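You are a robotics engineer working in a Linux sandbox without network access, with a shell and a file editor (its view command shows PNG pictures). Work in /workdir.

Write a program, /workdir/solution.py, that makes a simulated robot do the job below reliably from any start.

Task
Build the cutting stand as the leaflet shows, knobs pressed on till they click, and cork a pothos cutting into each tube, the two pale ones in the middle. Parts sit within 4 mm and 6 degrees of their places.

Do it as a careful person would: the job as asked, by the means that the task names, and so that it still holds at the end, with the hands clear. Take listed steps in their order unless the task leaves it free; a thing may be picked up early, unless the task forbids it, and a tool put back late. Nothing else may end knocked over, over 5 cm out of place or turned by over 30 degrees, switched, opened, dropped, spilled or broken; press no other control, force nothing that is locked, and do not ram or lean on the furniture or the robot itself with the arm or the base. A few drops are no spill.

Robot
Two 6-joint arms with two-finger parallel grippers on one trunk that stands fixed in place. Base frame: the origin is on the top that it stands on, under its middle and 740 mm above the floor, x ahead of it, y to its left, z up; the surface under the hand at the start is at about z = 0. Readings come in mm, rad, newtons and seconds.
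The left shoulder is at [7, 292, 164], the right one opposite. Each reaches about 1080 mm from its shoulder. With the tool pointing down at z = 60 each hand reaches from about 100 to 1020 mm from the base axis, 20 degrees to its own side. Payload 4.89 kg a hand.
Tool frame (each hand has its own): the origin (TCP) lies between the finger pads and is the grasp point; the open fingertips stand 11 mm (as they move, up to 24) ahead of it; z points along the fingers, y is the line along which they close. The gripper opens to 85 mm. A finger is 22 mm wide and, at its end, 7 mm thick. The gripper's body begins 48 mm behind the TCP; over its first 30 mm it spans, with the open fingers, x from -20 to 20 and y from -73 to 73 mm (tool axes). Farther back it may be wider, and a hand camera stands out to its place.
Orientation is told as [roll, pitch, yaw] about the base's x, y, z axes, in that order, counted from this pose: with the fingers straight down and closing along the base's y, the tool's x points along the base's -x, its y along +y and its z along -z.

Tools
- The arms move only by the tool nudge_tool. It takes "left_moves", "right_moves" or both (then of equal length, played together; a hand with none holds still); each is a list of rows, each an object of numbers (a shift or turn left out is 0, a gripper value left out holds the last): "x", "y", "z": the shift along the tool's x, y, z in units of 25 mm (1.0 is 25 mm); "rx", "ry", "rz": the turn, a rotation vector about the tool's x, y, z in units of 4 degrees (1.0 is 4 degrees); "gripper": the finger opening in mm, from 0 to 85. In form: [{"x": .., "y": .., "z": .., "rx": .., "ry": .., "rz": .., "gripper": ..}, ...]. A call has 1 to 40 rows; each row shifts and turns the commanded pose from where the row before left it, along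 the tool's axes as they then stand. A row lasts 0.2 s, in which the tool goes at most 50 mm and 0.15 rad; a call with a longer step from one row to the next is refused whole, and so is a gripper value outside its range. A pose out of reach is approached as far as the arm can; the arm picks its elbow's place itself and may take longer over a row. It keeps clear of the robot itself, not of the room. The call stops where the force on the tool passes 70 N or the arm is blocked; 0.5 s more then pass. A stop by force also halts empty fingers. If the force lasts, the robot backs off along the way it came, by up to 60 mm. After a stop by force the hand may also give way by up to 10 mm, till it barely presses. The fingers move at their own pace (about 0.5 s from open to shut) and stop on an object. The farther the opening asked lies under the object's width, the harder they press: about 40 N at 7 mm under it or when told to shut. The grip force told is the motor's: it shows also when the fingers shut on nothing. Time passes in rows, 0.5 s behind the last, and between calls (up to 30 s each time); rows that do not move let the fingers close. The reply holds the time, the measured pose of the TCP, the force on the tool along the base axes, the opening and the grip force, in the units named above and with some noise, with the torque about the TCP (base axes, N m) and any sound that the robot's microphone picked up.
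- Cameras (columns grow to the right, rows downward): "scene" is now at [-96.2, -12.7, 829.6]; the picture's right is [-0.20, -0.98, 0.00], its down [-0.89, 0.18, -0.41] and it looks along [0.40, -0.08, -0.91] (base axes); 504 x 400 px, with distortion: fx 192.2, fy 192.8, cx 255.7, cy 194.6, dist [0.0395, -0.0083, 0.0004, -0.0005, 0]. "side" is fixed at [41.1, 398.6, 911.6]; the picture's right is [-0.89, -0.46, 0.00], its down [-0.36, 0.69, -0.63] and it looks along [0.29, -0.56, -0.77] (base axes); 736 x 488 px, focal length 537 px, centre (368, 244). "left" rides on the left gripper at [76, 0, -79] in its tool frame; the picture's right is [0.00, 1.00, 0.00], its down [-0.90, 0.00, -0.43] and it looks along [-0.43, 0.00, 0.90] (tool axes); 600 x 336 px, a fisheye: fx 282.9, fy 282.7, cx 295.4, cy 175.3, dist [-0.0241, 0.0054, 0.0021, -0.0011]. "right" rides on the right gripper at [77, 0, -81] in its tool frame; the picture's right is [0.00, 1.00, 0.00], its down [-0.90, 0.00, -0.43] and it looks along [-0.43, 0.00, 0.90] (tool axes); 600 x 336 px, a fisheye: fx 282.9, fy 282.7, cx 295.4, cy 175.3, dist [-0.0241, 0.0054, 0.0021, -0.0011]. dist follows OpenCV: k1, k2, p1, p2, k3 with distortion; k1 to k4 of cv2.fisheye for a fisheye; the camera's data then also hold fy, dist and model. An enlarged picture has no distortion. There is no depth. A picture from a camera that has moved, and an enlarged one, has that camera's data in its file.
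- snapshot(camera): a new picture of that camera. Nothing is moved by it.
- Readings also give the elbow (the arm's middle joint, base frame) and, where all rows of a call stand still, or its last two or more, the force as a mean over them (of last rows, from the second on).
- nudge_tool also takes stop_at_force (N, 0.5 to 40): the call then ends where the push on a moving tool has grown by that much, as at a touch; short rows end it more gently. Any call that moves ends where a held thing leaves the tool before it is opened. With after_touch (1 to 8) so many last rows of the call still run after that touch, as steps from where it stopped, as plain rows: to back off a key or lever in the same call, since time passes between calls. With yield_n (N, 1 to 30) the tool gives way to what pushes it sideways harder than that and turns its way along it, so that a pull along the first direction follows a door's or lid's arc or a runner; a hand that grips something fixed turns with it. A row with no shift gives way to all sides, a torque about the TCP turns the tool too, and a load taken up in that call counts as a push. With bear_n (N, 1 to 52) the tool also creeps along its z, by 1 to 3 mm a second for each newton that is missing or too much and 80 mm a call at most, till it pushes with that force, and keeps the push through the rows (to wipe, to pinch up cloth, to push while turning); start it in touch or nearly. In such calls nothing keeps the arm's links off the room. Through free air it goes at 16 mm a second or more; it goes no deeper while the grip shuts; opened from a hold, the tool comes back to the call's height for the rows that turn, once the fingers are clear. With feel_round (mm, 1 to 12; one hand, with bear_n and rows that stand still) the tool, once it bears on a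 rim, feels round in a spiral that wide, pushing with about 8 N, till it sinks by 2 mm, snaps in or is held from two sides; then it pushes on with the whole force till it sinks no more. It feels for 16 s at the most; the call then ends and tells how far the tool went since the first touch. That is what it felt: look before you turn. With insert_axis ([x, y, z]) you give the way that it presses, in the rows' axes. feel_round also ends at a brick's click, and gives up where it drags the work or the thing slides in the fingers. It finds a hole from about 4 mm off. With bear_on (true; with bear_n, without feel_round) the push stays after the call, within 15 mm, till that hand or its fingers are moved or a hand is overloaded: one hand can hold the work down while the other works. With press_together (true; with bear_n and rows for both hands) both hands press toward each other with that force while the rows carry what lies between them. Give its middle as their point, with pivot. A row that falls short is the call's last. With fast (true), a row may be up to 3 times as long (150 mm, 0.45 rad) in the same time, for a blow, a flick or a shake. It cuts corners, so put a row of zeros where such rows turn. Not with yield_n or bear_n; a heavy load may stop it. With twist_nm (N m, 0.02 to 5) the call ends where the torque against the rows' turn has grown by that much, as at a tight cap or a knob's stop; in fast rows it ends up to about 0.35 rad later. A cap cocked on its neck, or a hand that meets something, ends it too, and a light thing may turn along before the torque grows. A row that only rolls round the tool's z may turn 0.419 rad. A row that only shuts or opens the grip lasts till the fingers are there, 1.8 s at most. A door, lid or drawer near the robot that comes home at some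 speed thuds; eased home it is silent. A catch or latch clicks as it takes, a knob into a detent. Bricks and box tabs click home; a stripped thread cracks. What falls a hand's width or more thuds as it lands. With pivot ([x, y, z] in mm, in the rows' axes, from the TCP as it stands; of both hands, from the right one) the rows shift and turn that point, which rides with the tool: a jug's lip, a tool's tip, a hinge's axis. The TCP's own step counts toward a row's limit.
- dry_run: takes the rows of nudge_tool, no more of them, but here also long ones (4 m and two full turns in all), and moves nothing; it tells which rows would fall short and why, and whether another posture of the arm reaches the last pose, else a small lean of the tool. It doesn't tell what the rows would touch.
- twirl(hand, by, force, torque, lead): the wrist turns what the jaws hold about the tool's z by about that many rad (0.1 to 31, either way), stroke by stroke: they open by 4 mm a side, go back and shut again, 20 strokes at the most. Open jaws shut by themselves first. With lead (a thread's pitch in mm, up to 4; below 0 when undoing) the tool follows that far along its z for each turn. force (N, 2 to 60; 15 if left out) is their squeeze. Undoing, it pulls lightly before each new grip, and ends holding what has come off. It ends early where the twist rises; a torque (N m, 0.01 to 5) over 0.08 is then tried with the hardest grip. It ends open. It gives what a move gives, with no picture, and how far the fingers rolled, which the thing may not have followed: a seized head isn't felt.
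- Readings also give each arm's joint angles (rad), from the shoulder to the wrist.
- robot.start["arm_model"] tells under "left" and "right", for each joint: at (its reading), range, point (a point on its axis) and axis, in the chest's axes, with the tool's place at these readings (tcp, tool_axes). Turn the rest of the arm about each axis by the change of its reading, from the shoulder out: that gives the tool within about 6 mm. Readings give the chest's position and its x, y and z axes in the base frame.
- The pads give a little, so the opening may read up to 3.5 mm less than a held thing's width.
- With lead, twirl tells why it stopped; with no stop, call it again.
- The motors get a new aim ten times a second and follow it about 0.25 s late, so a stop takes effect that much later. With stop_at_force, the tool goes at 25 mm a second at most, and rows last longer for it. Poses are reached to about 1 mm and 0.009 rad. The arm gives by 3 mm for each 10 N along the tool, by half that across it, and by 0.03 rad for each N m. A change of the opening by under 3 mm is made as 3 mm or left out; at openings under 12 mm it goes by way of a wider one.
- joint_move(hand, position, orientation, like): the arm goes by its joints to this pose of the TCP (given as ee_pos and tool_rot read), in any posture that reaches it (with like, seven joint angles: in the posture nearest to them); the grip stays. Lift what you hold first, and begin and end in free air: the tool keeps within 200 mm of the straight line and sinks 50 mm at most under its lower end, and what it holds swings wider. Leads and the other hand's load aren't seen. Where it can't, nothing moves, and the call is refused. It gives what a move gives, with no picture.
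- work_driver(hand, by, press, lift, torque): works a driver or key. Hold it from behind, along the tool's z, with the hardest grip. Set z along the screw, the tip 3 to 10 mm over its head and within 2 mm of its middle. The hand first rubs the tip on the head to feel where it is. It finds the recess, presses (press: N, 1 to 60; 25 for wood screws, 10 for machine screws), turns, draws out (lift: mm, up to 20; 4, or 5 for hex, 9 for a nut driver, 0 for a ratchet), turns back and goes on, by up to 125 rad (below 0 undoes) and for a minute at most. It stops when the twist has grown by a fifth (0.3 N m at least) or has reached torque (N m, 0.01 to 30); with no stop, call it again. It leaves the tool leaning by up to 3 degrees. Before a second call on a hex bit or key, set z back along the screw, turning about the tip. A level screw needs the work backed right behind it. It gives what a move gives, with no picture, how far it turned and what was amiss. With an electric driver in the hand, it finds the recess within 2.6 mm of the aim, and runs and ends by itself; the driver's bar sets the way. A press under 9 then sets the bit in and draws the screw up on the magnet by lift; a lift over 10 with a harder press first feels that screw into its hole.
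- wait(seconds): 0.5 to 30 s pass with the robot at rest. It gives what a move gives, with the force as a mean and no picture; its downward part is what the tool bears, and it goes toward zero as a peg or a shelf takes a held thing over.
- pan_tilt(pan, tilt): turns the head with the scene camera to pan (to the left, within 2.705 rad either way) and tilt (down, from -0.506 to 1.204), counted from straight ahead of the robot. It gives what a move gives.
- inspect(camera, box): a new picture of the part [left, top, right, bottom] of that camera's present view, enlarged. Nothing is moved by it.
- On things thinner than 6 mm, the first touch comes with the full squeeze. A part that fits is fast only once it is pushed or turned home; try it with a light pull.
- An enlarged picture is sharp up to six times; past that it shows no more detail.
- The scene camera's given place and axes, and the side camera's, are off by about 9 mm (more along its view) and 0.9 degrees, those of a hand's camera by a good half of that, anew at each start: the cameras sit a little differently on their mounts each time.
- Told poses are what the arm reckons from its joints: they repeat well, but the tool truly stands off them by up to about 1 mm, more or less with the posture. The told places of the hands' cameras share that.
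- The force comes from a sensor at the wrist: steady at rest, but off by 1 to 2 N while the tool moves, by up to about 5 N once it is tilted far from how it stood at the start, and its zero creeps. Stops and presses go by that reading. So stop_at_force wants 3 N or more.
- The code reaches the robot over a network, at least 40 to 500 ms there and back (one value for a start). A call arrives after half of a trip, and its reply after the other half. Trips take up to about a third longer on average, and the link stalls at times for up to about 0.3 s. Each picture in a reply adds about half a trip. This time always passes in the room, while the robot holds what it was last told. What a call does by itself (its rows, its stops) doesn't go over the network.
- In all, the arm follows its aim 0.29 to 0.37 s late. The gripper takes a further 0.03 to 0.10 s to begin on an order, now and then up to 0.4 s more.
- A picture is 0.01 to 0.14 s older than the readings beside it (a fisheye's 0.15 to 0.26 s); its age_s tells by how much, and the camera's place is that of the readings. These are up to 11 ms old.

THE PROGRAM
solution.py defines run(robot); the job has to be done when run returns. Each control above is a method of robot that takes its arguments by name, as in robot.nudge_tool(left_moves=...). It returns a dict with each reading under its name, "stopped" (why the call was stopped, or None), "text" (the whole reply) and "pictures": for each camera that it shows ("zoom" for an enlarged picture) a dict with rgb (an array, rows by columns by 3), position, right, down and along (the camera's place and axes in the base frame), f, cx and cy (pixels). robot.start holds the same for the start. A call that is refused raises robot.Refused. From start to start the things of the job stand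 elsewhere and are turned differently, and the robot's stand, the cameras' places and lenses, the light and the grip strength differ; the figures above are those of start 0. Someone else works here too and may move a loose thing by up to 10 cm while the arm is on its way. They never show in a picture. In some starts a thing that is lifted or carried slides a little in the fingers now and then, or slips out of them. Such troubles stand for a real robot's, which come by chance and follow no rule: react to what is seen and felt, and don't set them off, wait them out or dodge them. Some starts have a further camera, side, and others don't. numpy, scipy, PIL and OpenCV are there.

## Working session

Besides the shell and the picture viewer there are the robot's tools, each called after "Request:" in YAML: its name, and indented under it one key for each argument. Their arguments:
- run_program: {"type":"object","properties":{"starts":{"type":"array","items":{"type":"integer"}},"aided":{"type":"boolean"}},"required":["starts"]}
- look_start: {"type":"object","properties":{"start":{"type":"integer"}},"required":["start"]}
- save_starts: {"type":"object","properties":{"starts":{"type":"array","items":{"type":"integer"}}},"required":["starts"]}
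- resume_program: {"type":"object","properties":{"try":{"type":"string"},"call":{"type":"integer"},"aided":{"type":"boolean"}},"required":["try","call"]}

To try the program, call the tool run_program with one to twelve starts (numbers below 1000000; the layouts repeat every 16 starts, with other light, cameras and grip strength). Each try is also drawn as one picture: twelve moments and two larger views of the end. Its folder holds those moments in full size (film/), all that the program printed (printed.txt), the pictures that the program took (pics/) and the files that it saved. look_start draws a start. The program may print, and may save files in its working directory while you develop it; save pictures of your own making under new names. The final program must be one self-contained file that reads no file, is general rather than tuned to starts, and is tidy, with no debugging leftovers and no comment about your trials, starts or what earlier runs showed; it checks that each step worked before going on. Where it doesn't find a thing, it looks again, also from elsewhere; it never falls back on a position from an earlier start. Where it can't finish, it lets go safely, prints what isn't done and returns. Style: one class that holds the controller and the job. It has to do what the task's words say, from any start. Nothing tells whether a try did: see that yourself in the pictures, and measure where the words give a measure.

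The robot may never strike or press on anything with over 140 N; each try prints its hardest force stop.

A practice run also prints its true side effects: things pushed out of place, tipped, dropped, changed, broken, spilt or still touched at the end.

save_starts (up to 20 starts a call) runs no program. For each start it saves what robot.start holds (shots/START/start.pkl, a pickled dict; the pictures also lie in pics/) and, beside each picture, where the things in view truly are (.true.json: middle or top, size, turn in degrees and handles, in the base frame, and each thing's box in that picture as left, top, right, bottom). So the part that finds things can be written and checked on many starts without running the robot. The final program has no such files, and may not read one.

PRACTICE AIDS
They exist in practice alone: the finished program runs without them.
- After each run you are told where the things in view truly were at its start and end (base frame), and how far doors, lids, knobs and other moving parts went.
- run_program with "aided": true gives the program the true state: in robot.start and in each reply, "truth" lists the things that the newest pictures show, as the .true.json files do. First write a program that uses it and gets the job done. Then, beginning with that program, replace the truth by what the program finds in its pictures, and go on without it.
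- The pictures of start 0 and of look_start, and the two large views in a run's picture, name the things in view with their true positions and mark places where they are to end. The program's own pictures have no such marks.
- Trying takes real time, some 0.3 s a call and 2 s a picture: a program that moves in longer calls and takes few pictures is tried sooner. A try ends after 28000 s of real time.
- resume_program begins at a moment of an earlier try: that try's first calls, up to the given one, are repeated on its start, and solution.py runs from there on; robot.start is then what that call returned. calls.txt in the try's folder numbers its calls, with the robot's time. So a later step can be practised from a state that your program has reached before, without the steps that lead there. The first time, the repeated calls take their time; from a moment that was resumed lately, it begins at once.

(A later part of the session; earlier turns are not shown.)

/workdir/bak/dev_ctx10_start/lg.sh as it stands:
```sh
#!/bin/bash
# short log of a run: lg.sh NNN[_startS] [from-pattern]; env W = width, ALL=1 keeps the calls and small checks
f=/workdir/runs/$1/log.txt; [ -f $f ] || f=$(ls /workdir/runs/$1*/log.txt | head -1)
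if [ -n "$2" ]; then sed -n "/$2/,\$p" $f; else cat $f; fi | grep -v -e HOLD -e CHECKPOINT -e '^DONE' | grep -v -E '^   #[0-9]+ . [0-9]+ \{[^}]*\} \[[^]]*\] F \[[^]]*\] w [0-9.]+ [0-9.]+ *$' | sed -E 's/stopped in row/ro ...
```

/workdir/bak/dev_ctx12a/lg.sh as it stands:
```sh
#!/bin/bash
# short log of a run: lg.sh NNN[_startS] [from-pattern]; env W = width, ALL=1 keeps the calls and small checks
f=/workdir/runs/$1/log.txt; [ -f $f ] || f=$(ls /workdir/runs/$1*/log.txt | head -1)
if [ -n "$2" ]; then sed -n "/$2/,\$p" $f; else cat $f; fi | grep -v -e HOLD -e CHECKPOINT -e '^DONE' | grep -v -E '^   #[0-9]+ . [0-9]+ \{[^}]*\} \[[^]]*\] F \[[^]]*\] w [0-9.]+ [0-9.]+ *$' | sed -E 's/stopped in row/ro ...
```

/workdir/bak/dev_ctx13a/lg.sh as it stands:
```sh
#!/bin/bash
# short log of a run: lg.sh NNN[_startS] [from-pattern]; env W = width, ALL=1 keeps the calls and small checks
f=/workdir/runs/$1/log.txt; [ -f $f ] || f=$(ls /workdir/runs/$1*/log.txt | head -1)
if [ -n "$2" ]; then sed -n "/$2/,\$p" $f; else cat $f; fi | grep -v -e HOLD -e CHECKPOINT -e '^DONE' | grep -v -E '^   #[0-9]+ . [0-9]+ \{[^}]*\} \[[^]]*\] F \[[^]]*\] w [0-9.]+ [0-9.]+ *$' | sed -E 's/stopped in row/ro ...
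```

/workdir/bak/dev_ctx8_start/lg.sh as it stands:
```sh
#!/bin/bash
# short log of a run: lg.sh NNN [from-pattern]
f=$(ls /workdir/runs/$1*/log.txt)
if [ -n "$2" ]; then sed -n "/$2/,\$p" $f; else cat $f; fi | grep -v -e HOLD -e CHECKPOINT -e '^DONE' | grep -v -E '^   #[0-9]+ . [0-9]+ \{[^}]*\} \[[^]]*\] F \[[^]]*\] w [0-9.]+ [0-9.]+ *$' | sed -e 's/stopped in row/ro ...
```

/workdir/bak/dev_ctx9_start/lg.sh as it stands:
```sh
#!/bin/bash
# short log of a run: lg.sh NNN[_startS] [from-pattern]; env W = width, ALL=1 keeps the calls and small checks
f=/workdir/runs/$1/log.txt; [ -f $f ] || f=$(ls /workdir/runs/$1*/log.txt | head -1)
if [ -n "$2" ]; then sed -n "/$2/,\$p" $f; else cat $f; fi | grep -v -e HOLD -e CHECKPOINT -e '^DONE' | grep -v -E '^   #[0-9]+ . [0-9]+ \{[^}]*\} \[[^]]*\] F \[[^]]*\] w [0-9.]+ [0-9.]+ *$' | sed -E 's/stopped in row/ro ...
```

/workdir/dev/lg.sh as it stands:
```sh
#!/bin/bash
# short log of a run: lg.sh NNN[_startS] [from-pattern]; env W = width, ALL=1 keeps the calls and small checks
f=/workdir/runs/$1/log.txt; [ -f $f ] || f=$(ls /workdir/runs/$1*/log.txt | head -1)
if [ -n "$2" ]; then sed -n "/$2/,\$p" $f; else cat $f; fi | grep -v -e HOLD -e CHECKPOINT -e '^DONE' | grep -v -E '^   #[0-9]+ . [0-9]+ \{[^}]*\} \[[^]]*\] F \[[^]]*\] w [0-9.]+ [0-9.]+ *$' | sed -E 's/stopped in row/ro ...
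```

View /workdir/runs/057_start69/film.png

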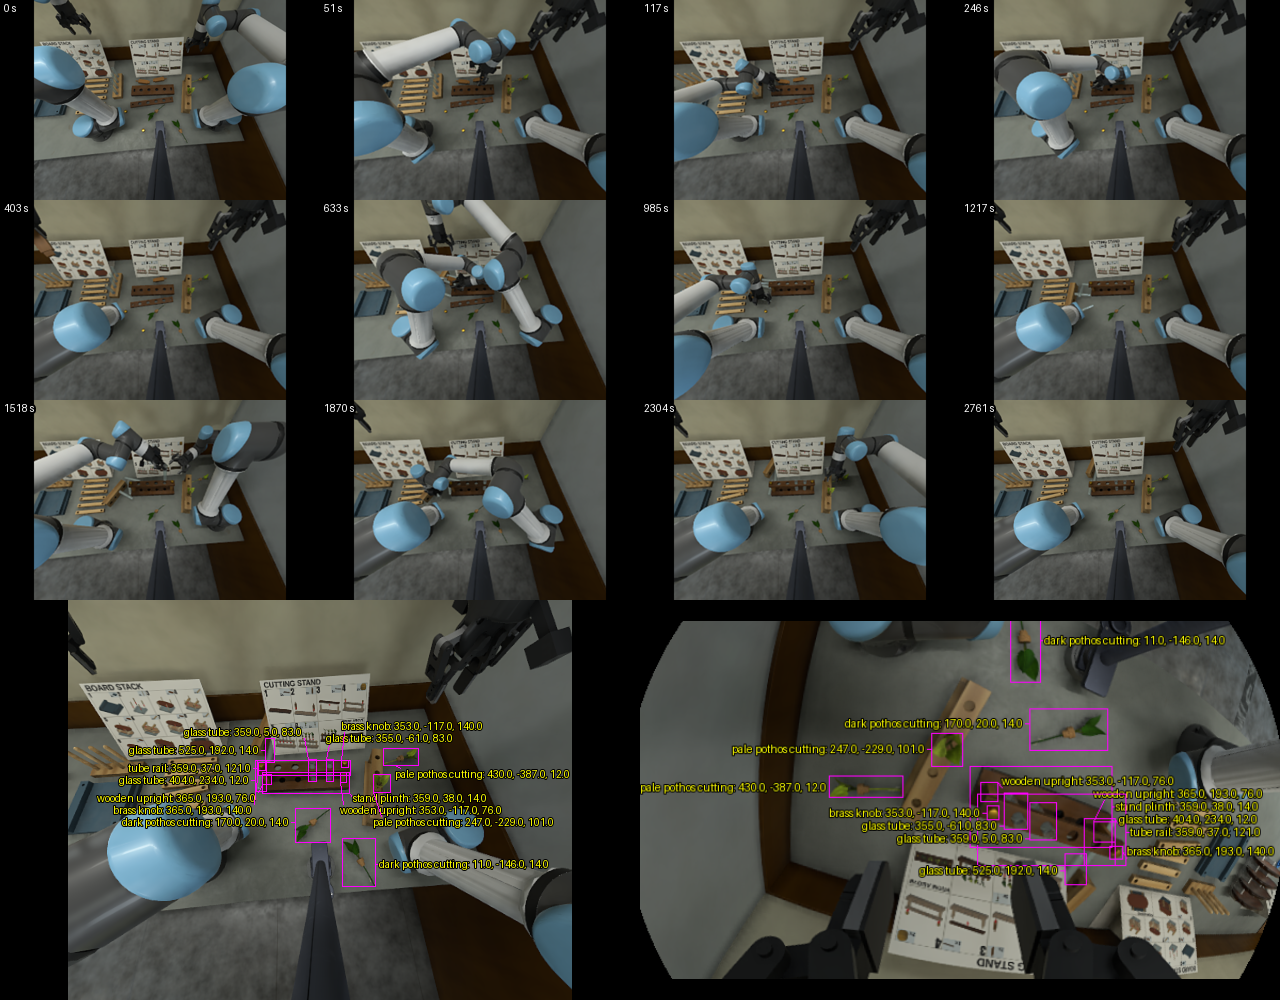

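```bash
cd /workdir && W=170 dev/lg.sh 057_start69 | head -70; wc -l dev/p*.py
```

```text
 holder first (310.0 -241.0 0.0|z 0.00 0.00 1.00)
 discover upright [(0.88, '(463.4 17.8 9.0|z 0.11 -0.99 0.00)'), (0.87, '(448.0 79.8 9.0|z 0.20 0.98 0.00)'), (0.24, '(-101.6 -580.4 18.0|z 0.99 0.10 0.00)'), (0.18, '(32
 discover knob [(0.9, '(35.2 122.7 0.0|z 0.00 0.00 1.00)'), (0.83, '(190.2 260.6 0.0|z 0.00 0.00 1.00)'), (0.24, '(28.8 -134.5 0.0|z 0.00 0.00 1.00)')]
 heights [(0.07, 3), (0.13, 10), (0.09, 13)]
 heights [(0.11, 3), (0.11, 7), (0.11, 14)]
 heights [(0.22, 0), (0.17, 8), (0.17, 13)]
 heights [(0.1, 0), (0.13, 9), (0.12, 15)]
 discover c[(0.95, '(436.2 -387.2 12.9|z 0.23 -0.97 0.12)'), (0.92, '(252.1 -231.0 102.0|z 0.01 -0.01 1.00)'), (0.92, '(173.4 16.7 13.9|z -0.59 0.80 0.10)'), (0.65, '(4.3
 examine c15 (5.8 -149.5 12.9|z 0.90 0.42 0.10) 0.89 [1.5 0.5]
 * holder 0 (287.4 -238.2 0.0|z 0.00 0.00 1.00) 
 * rack 1 (323.7 -245.6 0.0|z 0.00 0.00 1.00) 
 * plinth 2 (358.9 38.2 0.0|z 0.00 0.00 1.00) 
 * rail 7 (252.4 50.8 0.0|z 0.00 0.00 1.00) 
 * upright 8 (463.4 17.8 9.0|z 0.11 -0.99 0.00) 
 * upright 9 (448.0 79.8 9.0|z 0.20 0.98 0.00) 
 * knob 10 (35.2 122.7 0.0|z 0.00 0.00 1.00) 
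 * knob 11 (190.2 260.6 0.0|z 0.00 0.00 1.00) 
 * c12 pale (436.2 -387.2 12.9|z 0.23 -0.97 0.12) 
 * c13 pale (252.1 -231.0 102.0|z 0.01 -0.01 1.00) holder 0
 * c14 dark (173.4 16.7 13.9|z -0.59 0.80 0.10) 
 * c15 dark (5.8 -149.5 12.9|z 0.90 0.42 0.10) 
STEP 0
 examine upright 9 (447.4 80.3 9.0|z 0.20 0.98 0.00) 0.8 [0.7 0. ]
 reach upright 9 left w 36 58 tilt 60 (460.3 142.0 28.1|z -0.10 -0.49 -0.87) score 3.28 [ 0. 0. 60.]
 bias [ 0.3 -0.2 0. ]
 follow plinth 2 (359.0 37.4 0.0|z 0.00 0.00 1.00) 1.0 [1. 0.2]
 see hold 1 0.77 [-1.3 -1. 2.9 0.4 0.9 0. ] [(0.77, 1), (0.53, 14), (0.57, 13), (0.39, 29), (0.46, 25), (0.36, 49), (0.25, 42), (0.32, 64), (0.34, 63), (0.28, 80), (0.22,
 bias [-0.5 -0.3 0. ]
 follow plinth 2 (359.1 37.3 0.0|z 0.00 0.00 1.00) 0.91 [0.3 0.1]
 see hold 3 0.72 [-9.8 0.4 2.6 -1.9 -7.4 -1. ] [(0.53, 5), (0.72, 8), (0.35, 9), (0.4, 30), (0.21, 19), (0.32, 47), (0.15, 45), (0.15, 65), (0.19, 61), (0.15, 77), (0.21,
 see hold 3 0.73 [ 0.1 -0.1 -0.6 0.1 0.6 -0. ] [(0.73, 1), (0.72, 1), (0.55, 6), (0.28, 31), (0.29, 29), (0.22, 48), (0.19, 41), (0.11, 65), (0.23, 59), (0.17, 77), (0.14
 bias [-0.1 -0. 0.1]
 follow plinth 2 (359.0 37.3 0.0|z 0.00 0.00 1.00) 1.0 [0.5 0. ]
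 #125 l 16 {} [392.9, 325.6, 130.0] F [2.6, -0.8, 3.1] w 45.3 31.6 stops so far: 1, the hardest at 92 N / row 15 (left hand): the force on the tool passed its limit at 92
 BUMP left row 15 (left hand): the force on the tool passed its limit at 92 N (the readings are from after the stop); 
 not brought None [179. 14.]
 #127 l 7 {} [452.6, 332.8, 152.5] F [0.6, -1.4, 3.8] w 53.1 26.3 stops so far: 2, the hardest at 92 N / row 6 (left hand): the force on the tool passed its limit at 88 N
 BUMP left row 6 (left hand): the force on the tool passed its limit at 88 N (the readings are from after the stop); 
 not brought None [146. 11.]
 #129 l 9 {} [420.6, 357.1, 139.3] F [-3.0, 0.0, 1.5] w 43.2 31.3 stops so far: 3, the hardest at 92 N / row 7 (left hand): the force on the tool passed its limit at 86 N
 BUMP left row 7 (left hand): the force on the tool passed its limit at 86 N (the readings are from after the stop); 
 not brought None [124. 34.]
 #131 l 15 {} [498.1, 323.2, 137.4] F [-4.4, 0.6, 0.9] w 43.2 23.1 stops so far: 4, the hardest at 92 N / row 12 (left hand): the force on the tool passed its limit at 86
 BUMP left row 12 (left hand): the force on the tool passed its limit at 86 N (the readings are from after the stop); 
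 not brought None [101. 48.]
 #135 l 1 {} [468.1, 321.1, 62.7] F [-1.3, 3.9, -0.6] w 60.0 0.1 stops so far: 4, the hardest at 92 N
 set down upright 9 (510.0 280.0 9.0|z -0.71 0.71 0.00)
 examine upright 9 (505.9 277.3 9.0|z -0.58 0.82 0.00) 0.13 [4.9 9.7]
 FORGET upright 9 [510. 280. 9.]
 discover upright [(0.17, '(512.7 280.6 9.0|z -0.36 -0.93 0.00)'), (0.12, '(479.8 320.9 9.0|z -0.64 0.77 0.00)'), (0.12, '(474.7 321.7 37.0|z 0.42 -0.91 0.00)'), (0.1, '(
 search upright [528. 284. 18.]
 discover upright [(0.58, '(726.3 84.0 21.9|z 0.72 -0.70 0.01)'), (0.53, '(705.7 468.3 18.0|z 0.57 0.82 0.00)'), (0.44, '(697.2 434.8 37.0|z 0.51 0.86 0.00)'), (0.21, '(7
 search upright [278. 300. 18.]
 discover upright [(0.27, '(458.8 231.2 64.5|z -0.06 -0.91 -0.41)'), (0.12, '(416.0 132.7 46.0|z 0.25 -0.97 0.00)'), (0.11, '(313.5 105.6 37.0|z 1.00 0.05 0.00)'), (0.1, 
 search upright [187. 29. 18.]
 discover upright [(0.5, '(385.8 9.0 18.0|z -0.01 -1.00 0.00)'), (0.46, '(384.5 -35.8 18.0|z -0.02 -1.00 0.00)'), (0.37, '(318.5 -126.1 18.0|z 1.00 -0.02 0.00)'), (0.24, 
 search upright [ 449. -107. 18.]
 discover upright [(0.54, '(462.6 21.4 26.6|z 0.11 -0.98 -0.16)'), (0.5, '(399.3 -307.1 18.0|z 0.36 -0.93 0.00)'), (0.4, '(263.0 -35.5 9.0|z 0.05 -1.00 0.00)'), (0.34, '(
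 search upright [633. 229. 18.]
 discover upright [(0.58, '(462.6 21.5 26.4|z 0.11 -0.98 -0.16)'), (0.32, '(740.4 92.5 9.0|z 0.29 -0.96 0.00)'), (0.29, '(786.8 66.4 37.0|z -0.92 0.40 0.00)'), (0.24, '(7
 search upright [ 643. -257. 18.]
 discover upright [(0.47, '(786.8 -183.2 8.4|z -0.40 0.92 0.03)'), (0.43, '(471.1 -51.6 14.6|z -0.11 0.99 -0.09)'), (0.33, '(755.2 -195.2 37.0|z 0.10 0.99 0.00)'), (0.29,
 examine upright 8 (463.0 17.5 9.0|z 0.12 -0.99 0.00) 0.86 [0.5 0.3]
 reach upright 8 left w 36 45.0 tilt 72 (469.8 -40.3 28.0|z -0.04 0.31 -0.95) score 2.38 [ 0. 0. 60.]
 #187 l 1 {} [448.2, 23.9, 78.6] F [-1.7, 1.1, -2.9] w 45.3 0.1 stops so far: 4, the hardest at 92 N
 #191 l 1 {} [469.1, -40.1, 27.3] F [0.5, -1.0, 2.7] w 36.1 30.4 stops so far: 4, the hardest at 92 N
 bias [ 0.3 0.3 -0.2]
 follow plinth 2 (359.2 37.2 0.0|z 0.00 0.00 1.00) 1.0 [0.1 0.3]
 see hold 2 0.68 [-2. 0.9 3. 0.7 2.4 -0.8] [(0.68, 3), (0.41, 10), (0.58, 5), (0.46, 23), (0.36, 29), (0.36, 40), (0.2, 46), (0.35, 55), (0.39, 59), (0.31, 77), (0.22, 58
 bias [ 0.4 -0.5 0. ]
   350 dev/p1_geom.py
   358 dev/p2_vision.py
   216 dev/p3_parts.py
   303 dev/p4_find.py
   196 dev/p5_motion.py
   314 dev/p6_look.py
   658 dev/p7_job.py
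     4 dev/p8_run.py
    78 dev/p9_dev.py
     6 dev/pics.py
    14 dev/prep.py
  2497 total
```

```bash
cd /workdir && cat dev/p4_find.py
```

```text
# ---------------------------------------------------------------- finding things

TABLE = ((-110, 760), (-640, 520))
CELL = 3.0


def ground(area, z=0.0):
    """The points of a level grid over the area, as rows along x by columns along y."""
    x, y = np.meshgrid(np.arange(*area[0], CELL), np.arange(*area[1], CELL), indexing="ij")
    return np.stack([x, y, z + 0 * x], axis=2)


CELLS = ground(TABLE, 18)[::7, ::7].reshape(-1, 3)


def around(place, radius):
    return (place[0] - radius, place[0] + radius), (place[1] - radius, place[1] + radius)


def unseen_share(views):
    """For each of the top's cells, how likely these views would have missed a thing there."""
    return 0.4 ** sum((sighted(view, CELLS)[1] for view in views), np.zeros(len(CELLS)))


def matches(shape, views, area=TABLE, turns=None, height=0.0, count=1):
    """The poses in which the shape best explains its colour in the views, as (score, pose), best first."""
    found = []
    for rest in shape.rests:
        probe = rest.probe
        extent = np.linalg.norm(probe[:, :2], axis=1).max()
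        margin = int(extent / CELL) + 1
        wider = [(low - margin * CELL, high + margin * CELL) for low, high in area]
        maps = {z: tint_at(views, shape.tint, ground(wider, z + height))[0].astype(np.float32) for z in set(probe[:, 2])}
        step = min(np.degrees(5 / extent), 10)
        best, best_turn = -np.ones(next(iter(maps.values())).shape), 0
        for degrees in np.arange(*((0, rest.period) if turns is None else turns), step):
            cells = np.round(probe[:, :2] @ turn(Z, degrees)[:2, :2].T / CELL).astype(int) + margin
            score = 0
            for z, colour in maps.items():
                level = probe[:, 2] == z
                kernel = np.bincount(cells[level] @ (2 * margin + 1, 1), probe[level, 3], (2 * margin + 1) ** 2)
                score = score + cv2.filter2D(colour, -1, kernel.reshape(2 * margin + 1, -1), borderType=cv2.BORDER_CONSTANT)
            best, best_turn = np.maximum(best, score), np.where(score > best, degrees, best_turn)
        best, best_turn = best[margin:-margin, margin:-margin], best_turn[margin:-margin, margin:-margin]
        peaks = np.argwhere(best == ndimage.maximum_filter(best, 9))
        for i, j in sorted(peaks, key=lambda at: -best[tuple(at)])[:4 * count]:
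            T = flat_pose(area[0][0] + CELL * i, area[1][0] + CELL * j, height, best_turn[i, j]) @ rest.pose
            found.append((float(best[i, j]), T))
    return distinct(shape, found)[:count]


def middle_of(shape, T):
    return carry(T, (shape.solids[0].min(0) + shape.solids[0].max(0)) / 2) if hasattr(shape, "solids") else T[:3, 3]


def fit_part(shape, T, views, reaches=(8, 4, 2)):
    """As fit, for a thing that stands on the top; a loose part that doesn't fit so may rest on something else."""
    T, share = fit(shape, T, views, ON_TOP, reaches, firmness=1.5)
    if 0.1 < share < 0.75 and any(shape is part for part in (UPRIGHT, RAIL, KNOB)):
        raised, better = fit(shape, T, views, FREE[:, :3] if shape is KNOB else FREE, (14, 10, 6, 4, 2.5), firmness=0.5)
        if better > share + 0.15 and carry(raised, np.vstack(shape.solids))[:, 2].min() > -3:
            return raised, better
    return T, share


def locate(shape, views, count=1, heights=(0,), **search):
    """The best fitting poses of the shape, as (share of its edges that agree, pose), best first."""
    found = [T for z in heights for score, T in matches(shape, views, height=z, count=count + 3, **search) if score > 0.12]
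    return distinct(shape, [fit_part(shape, T, views, (14, 8, 4, 2.5))[::-1] for T in found])


def distinct(shape, found):
    kept = []
    for score, T in sorted(found, key=lambda match: -match[0]):
        if all(np.linalg.norm(middle_of(shape, T) - middle_of(shape, better)) > 22 for _, better in kept):
            kept.append((score, T))
    return kept


def directions(count):
    """Unit vectors spread evenly over the sphere."""
    z = 1 - (2 * np.arange(count) + 1) / count
    a = np.arange(count) * np.pi * (3 - np.sqrt(5))
    return np.column_stack([np.sqrt(1 - z * z) * np.cos(a), np.sqrt(1 - z * z) * np.sin(a), z])


def read(volume, corner, spacing, points):
    """The values of a grid of cubes at these points."""
    cells = np.clip(np.round((points - corner) / spacing).astype(int), 0, np.array(volume.shape) - 1)
    return volume[cells[..., 0], cells[..., 1], cells[..., 2]]


def rod_freedom(T):
    return np.column_stack([FREE[:, :3], np.vstack([np.zeros((3, 2)), T[:3, :2]])])


def other_way_up(T, length):
    return T @ pose(length * Z, turn(X, 180))


def bore_seen(T, views):
    """How surely the views show the rim of a knob's bore at T's origin; below zero if they show a plain face."""
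    total = 0
    for view in views:
        uv, seen = sighted(view, carry(T, lathe(*((0, r) for r in (3, 3.8, 4.6, 5.4, 7, 7.8)), sides=16)), "brass")
        light = np.log(balanced(view, uv).mean(1) + 10).reshape(6, 16)
        rim = np.median(light[4:].min(0) - light[:4].min(0))
        facing = T[:3, 2] @ unit(T[:3, 3] - view.told[:3, 3])
        if facing > 0.25: log('    bore', round(facing, 2), round(rim, 2), round(seen.mean(), 2))
        total += ramp(facing, 0.25, 0.6) * ramp(seen.mean(), 0.6, 1) * (ramp(rim, 0, 0.24) - 0.5)
    return total


def fit_knob(T, views):
    """As fit_part, for a knob in any attitude."""
    attitudes = [np.eye(3)] + [turn(Z, yaw) @ turn(Y, 90) for yaw in range(0, 180, 30)]
    fits = [fit_part(KNOB, pose(middle_of(KNOB, T), axes) @ pose(-11.5 * Z), views) for axes in attitudes]
    log('    knob', [round(s, 2) for _, s in fits])
    T, share = max(fits, key=lambda found: found[1] + 0.06 * found[0][2, 2])
    return max((T, other_way_up(T, 23)), key=lambda T: bore_seen(T, views)), share


def roundness(T, view):
    """How much better the tube's rounded bottom than a square end fits the view at T's origin."""
    light = cv2.GaussianBlur(np.log(balanced(view).mean(2) + 10), (0, 0), 0.8)
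    shifts, strengths = np.array(list(itertools.product(np.arange(-3, 3.1, 0.5), [0], np.arange(-7, 7.1, 0.5)))), []
    T = pose(T[:3, 3], axes_along(T[:3, 2], np.cross(T[:3, 2], view.told[:3, 2])))
    for shape in (TUBE, SQUARE_END):
        points, normals = outline(shape, T, view, 1.5)
        end = (points - T[:3, 3]) @ T[:3, 2] < 12
        uv, normals = project(view, points[end] + (shifts @ T[:3, :3].T)[:, None])[0], normals[end]
        step = np.abs(sample(light, uv + 1.5 * normals) - sample(light, uv - 1.5 * normals))
        strengths.append(np.minimum(step / 0.06, 1).mean(1).max() if end.any() else 0)
    log('    roundness', np.round(strengths, 2))
    return strengths[0] - strengths[1]


def fit_tube(T, views):
    """The pose that lays a tube on the views, and how well they agree with it, from 0 to 1."""
    heights = np.arange(-60, 206)
    window = np.r_[np.full(10, -1.5), np.full(10, 2), np.ones(126), np.full(10, 2), np.full(10, -1.5)] / 166
    for reach in (12, 7, 4):
        T, _ = fit(None, T, views, rod_freedom(T), [reach] * 2, tube_marks, 0.3)
        ridges = [glass_ridge(T, view, heights, 1) for view in views]
        along = sum(np.maximum(ridge.max(1), 0) * seen for ridge, _, _, seen in ridges) / (sum(seen for *_, seen in ridges) + 0.7)
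        score = np.correlate(along, window)
        T = T @ pose((score.argmax() - 50) * Z)
    return T, float(min(2.2 * score.max(), 1))


def tube_at_rest(T):
    """Sets a tube that nearly stands upright, and one that nearly lies on the top level."""
    middle, axis = middle_of(TUBE, T), T[:3, 2]
    if abs(axis[2]) > 0.99:
        axis = Z
    elif abs(axis[2]) < 0.12 and middle[2] < 17:
        middle[2], axis = 12.5, axis * (1, 1, 0)
    return pose(middle, axes_along(axis)) @ pose(-72.5 * Z)


def tube_matches(views, area):
    """Poses of a rod of glass with none round it, in any attitude, as (score, pose), best first."""
    wider, spacing = [(low - 80, high + 80) for low, high in area], 2 * CELL
    layers = [tint_at(views, "glass", ground(wider, z)[::2, ::2]) for z in np.arange(0, 290, spacing)]
    glass = ndimage.uniform_filter(np.stack([value ** 2 * count / (count + 1) * (count > 1) for value, count in layers], 2), 2)
    glass -= 0.8 * ndimage.uniform_filter(glass, 9)
    corner, ways, found = np.array([wider[0][0], wider[1][0], 0]) - CELL, directions(1200)[:610], []
    for cell in np.argsort(-glass, axis=None)[:3000:2]:
        middle = corner + spacing * np.array(np.unravel_index(cell, glass.shape))
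        way = ways[middle[2] - 72 * ways[:, 2] > -8]
        along = read(glass, corner, spacing, middle + way[:, None] * np.arange(-66, 67, 11)[:, None])
        score = np.sqrt(np.maximum(along, 0)).mean(1)
        if len(way):
            found.append((float(score.max()), pose(middle, axes_along(way[score.argmax()])) @ pose(-72.5 * Z)))
    return distinct(TUBE, found)


def find_tubes(views, area):
    """The tubes in the area, as (agreement, pose), best first."""
    fits = [fit_tube(T, views) for _, T in tube_matches(views, area)[:24]]
    return distinct(TUBE, [(share, tube_at_rest(T)) for T, share in fits])


def cutting_matches(views, area, top=125):
    """Poses where a cork has a thin green stem on one side and leaves on the other, as (score, pose), best first."""
    wider = [(low - 90, high + 90) for low, high in area]
    levels, corner = np.arange(0, top + 90, CELL), np.array([wider[0][0], wider[1][0], 0])

    def volume(name):
        """How well each cube has the colour in all views, in per cent."""
        layers = (tint_at(views, name, ground(wider, z)) for z in levels)
        return np.stack([np.int8(100 * value ** 2 * count / (count + 0.5) * (count > 1) + 0.5) for value, count in layers], 2)

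    green, cork = volume("stem"), ndimage.uniform_filter(volume("cork"), 5)
    leafy = ndimage.maximum_filter(ndimage.uniform_filter(green, 3), 7)
    thin = ndimage.maximum_filter(np.minimum(green // 2, green - ndimage.uniform_filter(green, 5)), 2)
    likely = (cork > 29) & (ndimage.maximum_filter(green, 21) > 30)
    likely[1::2] = likely[:, 1::2] = likely[:, :, 1::2] = likely[:, :, :2] = likely[:, :, levels > top] = False
    ways, found = directions(1500), []
    for middle in corner + CELL * np.argwhere(likely):
        way = ways[middle[2] - 90 * ways[:, 2] > -6]
        stem = read(thin, corner, CELL, middle - way[:, None] * np.arange(24, 86, 6)[:, None]).mean(1) / 50
        leaves = read(leafy, corner, CELL, middle + way[:, None] * np.arange(30, 76, 15)[:, None]).mean(1) / 100
        score = np.maximum(stem, 0) * (0.3 + leaves) * read(cork, corner, CELL, middle[None]) / 100
        found.append((float(score.max()), pose(middle - 3 * way[score.argmax()], axes_along(way[score.argmax()]))))
    return distinct(CORK, [match for match in found if match[0] > 0.02])


def leafiness(T, views):
    """How surely there is green where the cutting's leaves should be."""
    rings = np.stack([lathe((z, 0), (z, 7), (z, 14), (z, 21), sides=12) for z in (48, 62)])
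    value, count = tint_at(views, "green", carry(T, rings))
    return float(np.mean((value * (count > 0)).max(1))) if count.any() else 0.5


def stem_share(T, views):
    """How much of the stem shows as a thin green line in these views; a stretch that leaves cover doesn't count."""
    stem = [stem_marks(T, view, 1) for view in views]
    error, weight = np.concatenate([mark_errors(m, T)[0] for m in stem]), np.concatenate([m.weight for m in stem])
    green = np.concatenate([tint(m.view, "green", project(m.view, carry(T, m.local))[0]) for m in stem])
    return float((np.sum(weight * (np.abs(error) < 6)) + 1) / (np.sum(1 - green * (1 - weight)) + 3))


def fit_cutting(T, views, firmness=0.0):
    """The pose that lays the cork's outline and the stem on the views, and how well all agrees, from 0 to 1."""
    anchor = T
    for reach in (8, 5, 3, 2):
        T, _ = fit(CORK, T, views, rod_freedom(T), [reach], stem_marks, firmness, anchor)
    inside = tint_at(views, "cork", carry(T, lathe((-6, 5), (4, 9), (12, 9), sides=6)))[0].mean()
    edges = max(fit(CORK, T, views, FIXED, [2])[1], 0)
    return T, float(np.sqrt(stem_share(T, views) * inside * (0.4 + 0.6 * edges) * min(1, 0.1 + 1.2 * leafiness(T, views))))


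def fit_stem(T, views):
    """As fit_cutting, by the stem alone, for a cutting whose cork the fingers hide; every view that shows it must agree."""
    T, _ = fit(None, T, views, np.kron(np.eye(2), T[:3, :2]), (14, 10, 6, 4, 2), stem_marks, 3.0)
    shares = sorted(stem_share(T, [view]) for view in views)
    return T, float(np.mean(shares) * shares[len(shares) > 2])


def fit_corked(T, views):
    """As fit_cutting, for a cutting whose cork is in a hole or perched on its rim, with its stem out of sight."""
    fits = [fit(HEAD, shifted(T, height * Z), views, FREE[:, :3], (5, 3, 2), firmness=3.0) for height in (0, 6.5, 13)]
    log('    heights', [(round(s, 2), round(F[2, 3] - T[2, 3])) for F, s in fits])
    T, edges = max(fits[:1] + [found for found in fits if found[0][2, 3] > T[2, 3] + 5],
                   key=lambda found: found[1] + 0.1 * ramp(found[0][2, 3] - T[2, 3], 5, 9))
    inside = tint_at(views, "cork", carry(T, lathe((5, 7), (11, 7), sides=6)))[0].mean()
    log('    corked', round(edges, 2), round(inside, 2), round(leafiness(T, views), 2))
    return T, float(np.sqrt(inside * (0.3 + 0.7 * max(edges, 0))) * leafiness(T, views))


def fit_standing(T, views):
    """As fit_cutting, for a cutting in a hole of the holder: its cork hardly shows on the pine, but its stem and leaves do."""
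    T, _ = fit(HEAD, T, views, np.kron(np.eye(2), T[:3, :2]), (4, 3, 2), stem_marks, 10.0)
    return T, leafiness(T, views) * stem_share(T, views)


def same_cutting(A, B):
    """Whether two poses lean on the same cork or the same stem."""
    off = A[:3, 3] - B[:3, 3] + 6 * (A[:3, 2] - B[:3, 2])
    stem = carry(np.linalg.inv(B) @ A, np.outer((-30, -55, -80), Z))
    astray = np.linalg.norm(stem - np.outer(np.clip(stem[:, 2], -95, 60), Z), axis=1)
    return np.linalg.norm(off * (1, 1, 0.6)) < (19 if angle_between(A[:3, 2], B[:3, 2]) > 35 else 24) or np.median(astray) < 9


def find_cuttings(views, area, known, holes=(), mouths=()):
    """The cuttings that aren't at the known poses, as (agreement, pose), best first.

    They are sought in the area, in these holes of the holder and in these mouths of tubes.
    """
    kept = [(1, T) for T in known]
    fits = [fit_cutting(T, views)[::-1] for _, T in cutting_matches(views, area)[:32]]
    for fitter, places in ((fit_standing, holes), (fit_corked, [*holes, *mouths])):
        fits += [fitter(T, views)[::-1] for T in places if tint_at(views, "green", carry(T, 50 * Z))[1] > 1]
    for score, T in sorted(fits, key=lambda match: -match[0]):
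        if score > 0.4 and not any(same_cutting(T, better) for _, better in kept):
            kept.append((score, T))
    return kept[len(known):]


def shade_of(T, views):
    """Whether the cutting is dark or pale, by the hue of its stem and its leaves."""
    local = np.vstack([np.outer(np.arange(-80, -20, 0.5), Z), lathe((45, 4), (55, 10), (55, 20), (70, 10), sides=12)])
    votes = [[1.0]]
    for view in views:
        uv, seen = sighted(view, carry(T, local))
        votes.append(tint(view, "dark", uv)[seen & (tint(view, "green", uv) > 0.8)])
    return "dark" if np.mean(np.concatenate(votes)) > 0.5 else "pale"


def find_walls(views, farthest):
    """The blocks of the walls behind and to the right of the top, from their brown skirting."""
    brown, count = tint_at(views, "skirting", ground(((100, 900), (-850, 500))))

    def first(seen, brown, start, step):
        band = np.sum(brown * seen, 1) > 0.4 * np.maximum(np.sum(seen, 1), 12)
        return start + step * np.argmax(band)

    back = first(count[180:, 110:] > 0, brown[180:, 110:], 640, CELL)
    right = first(count[:150, 110::-1].T > 0, brown[:150, 110::-1].T, -520, -CELL)
    return wall_blocks(min(back, farthest), min(right, -535))
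```

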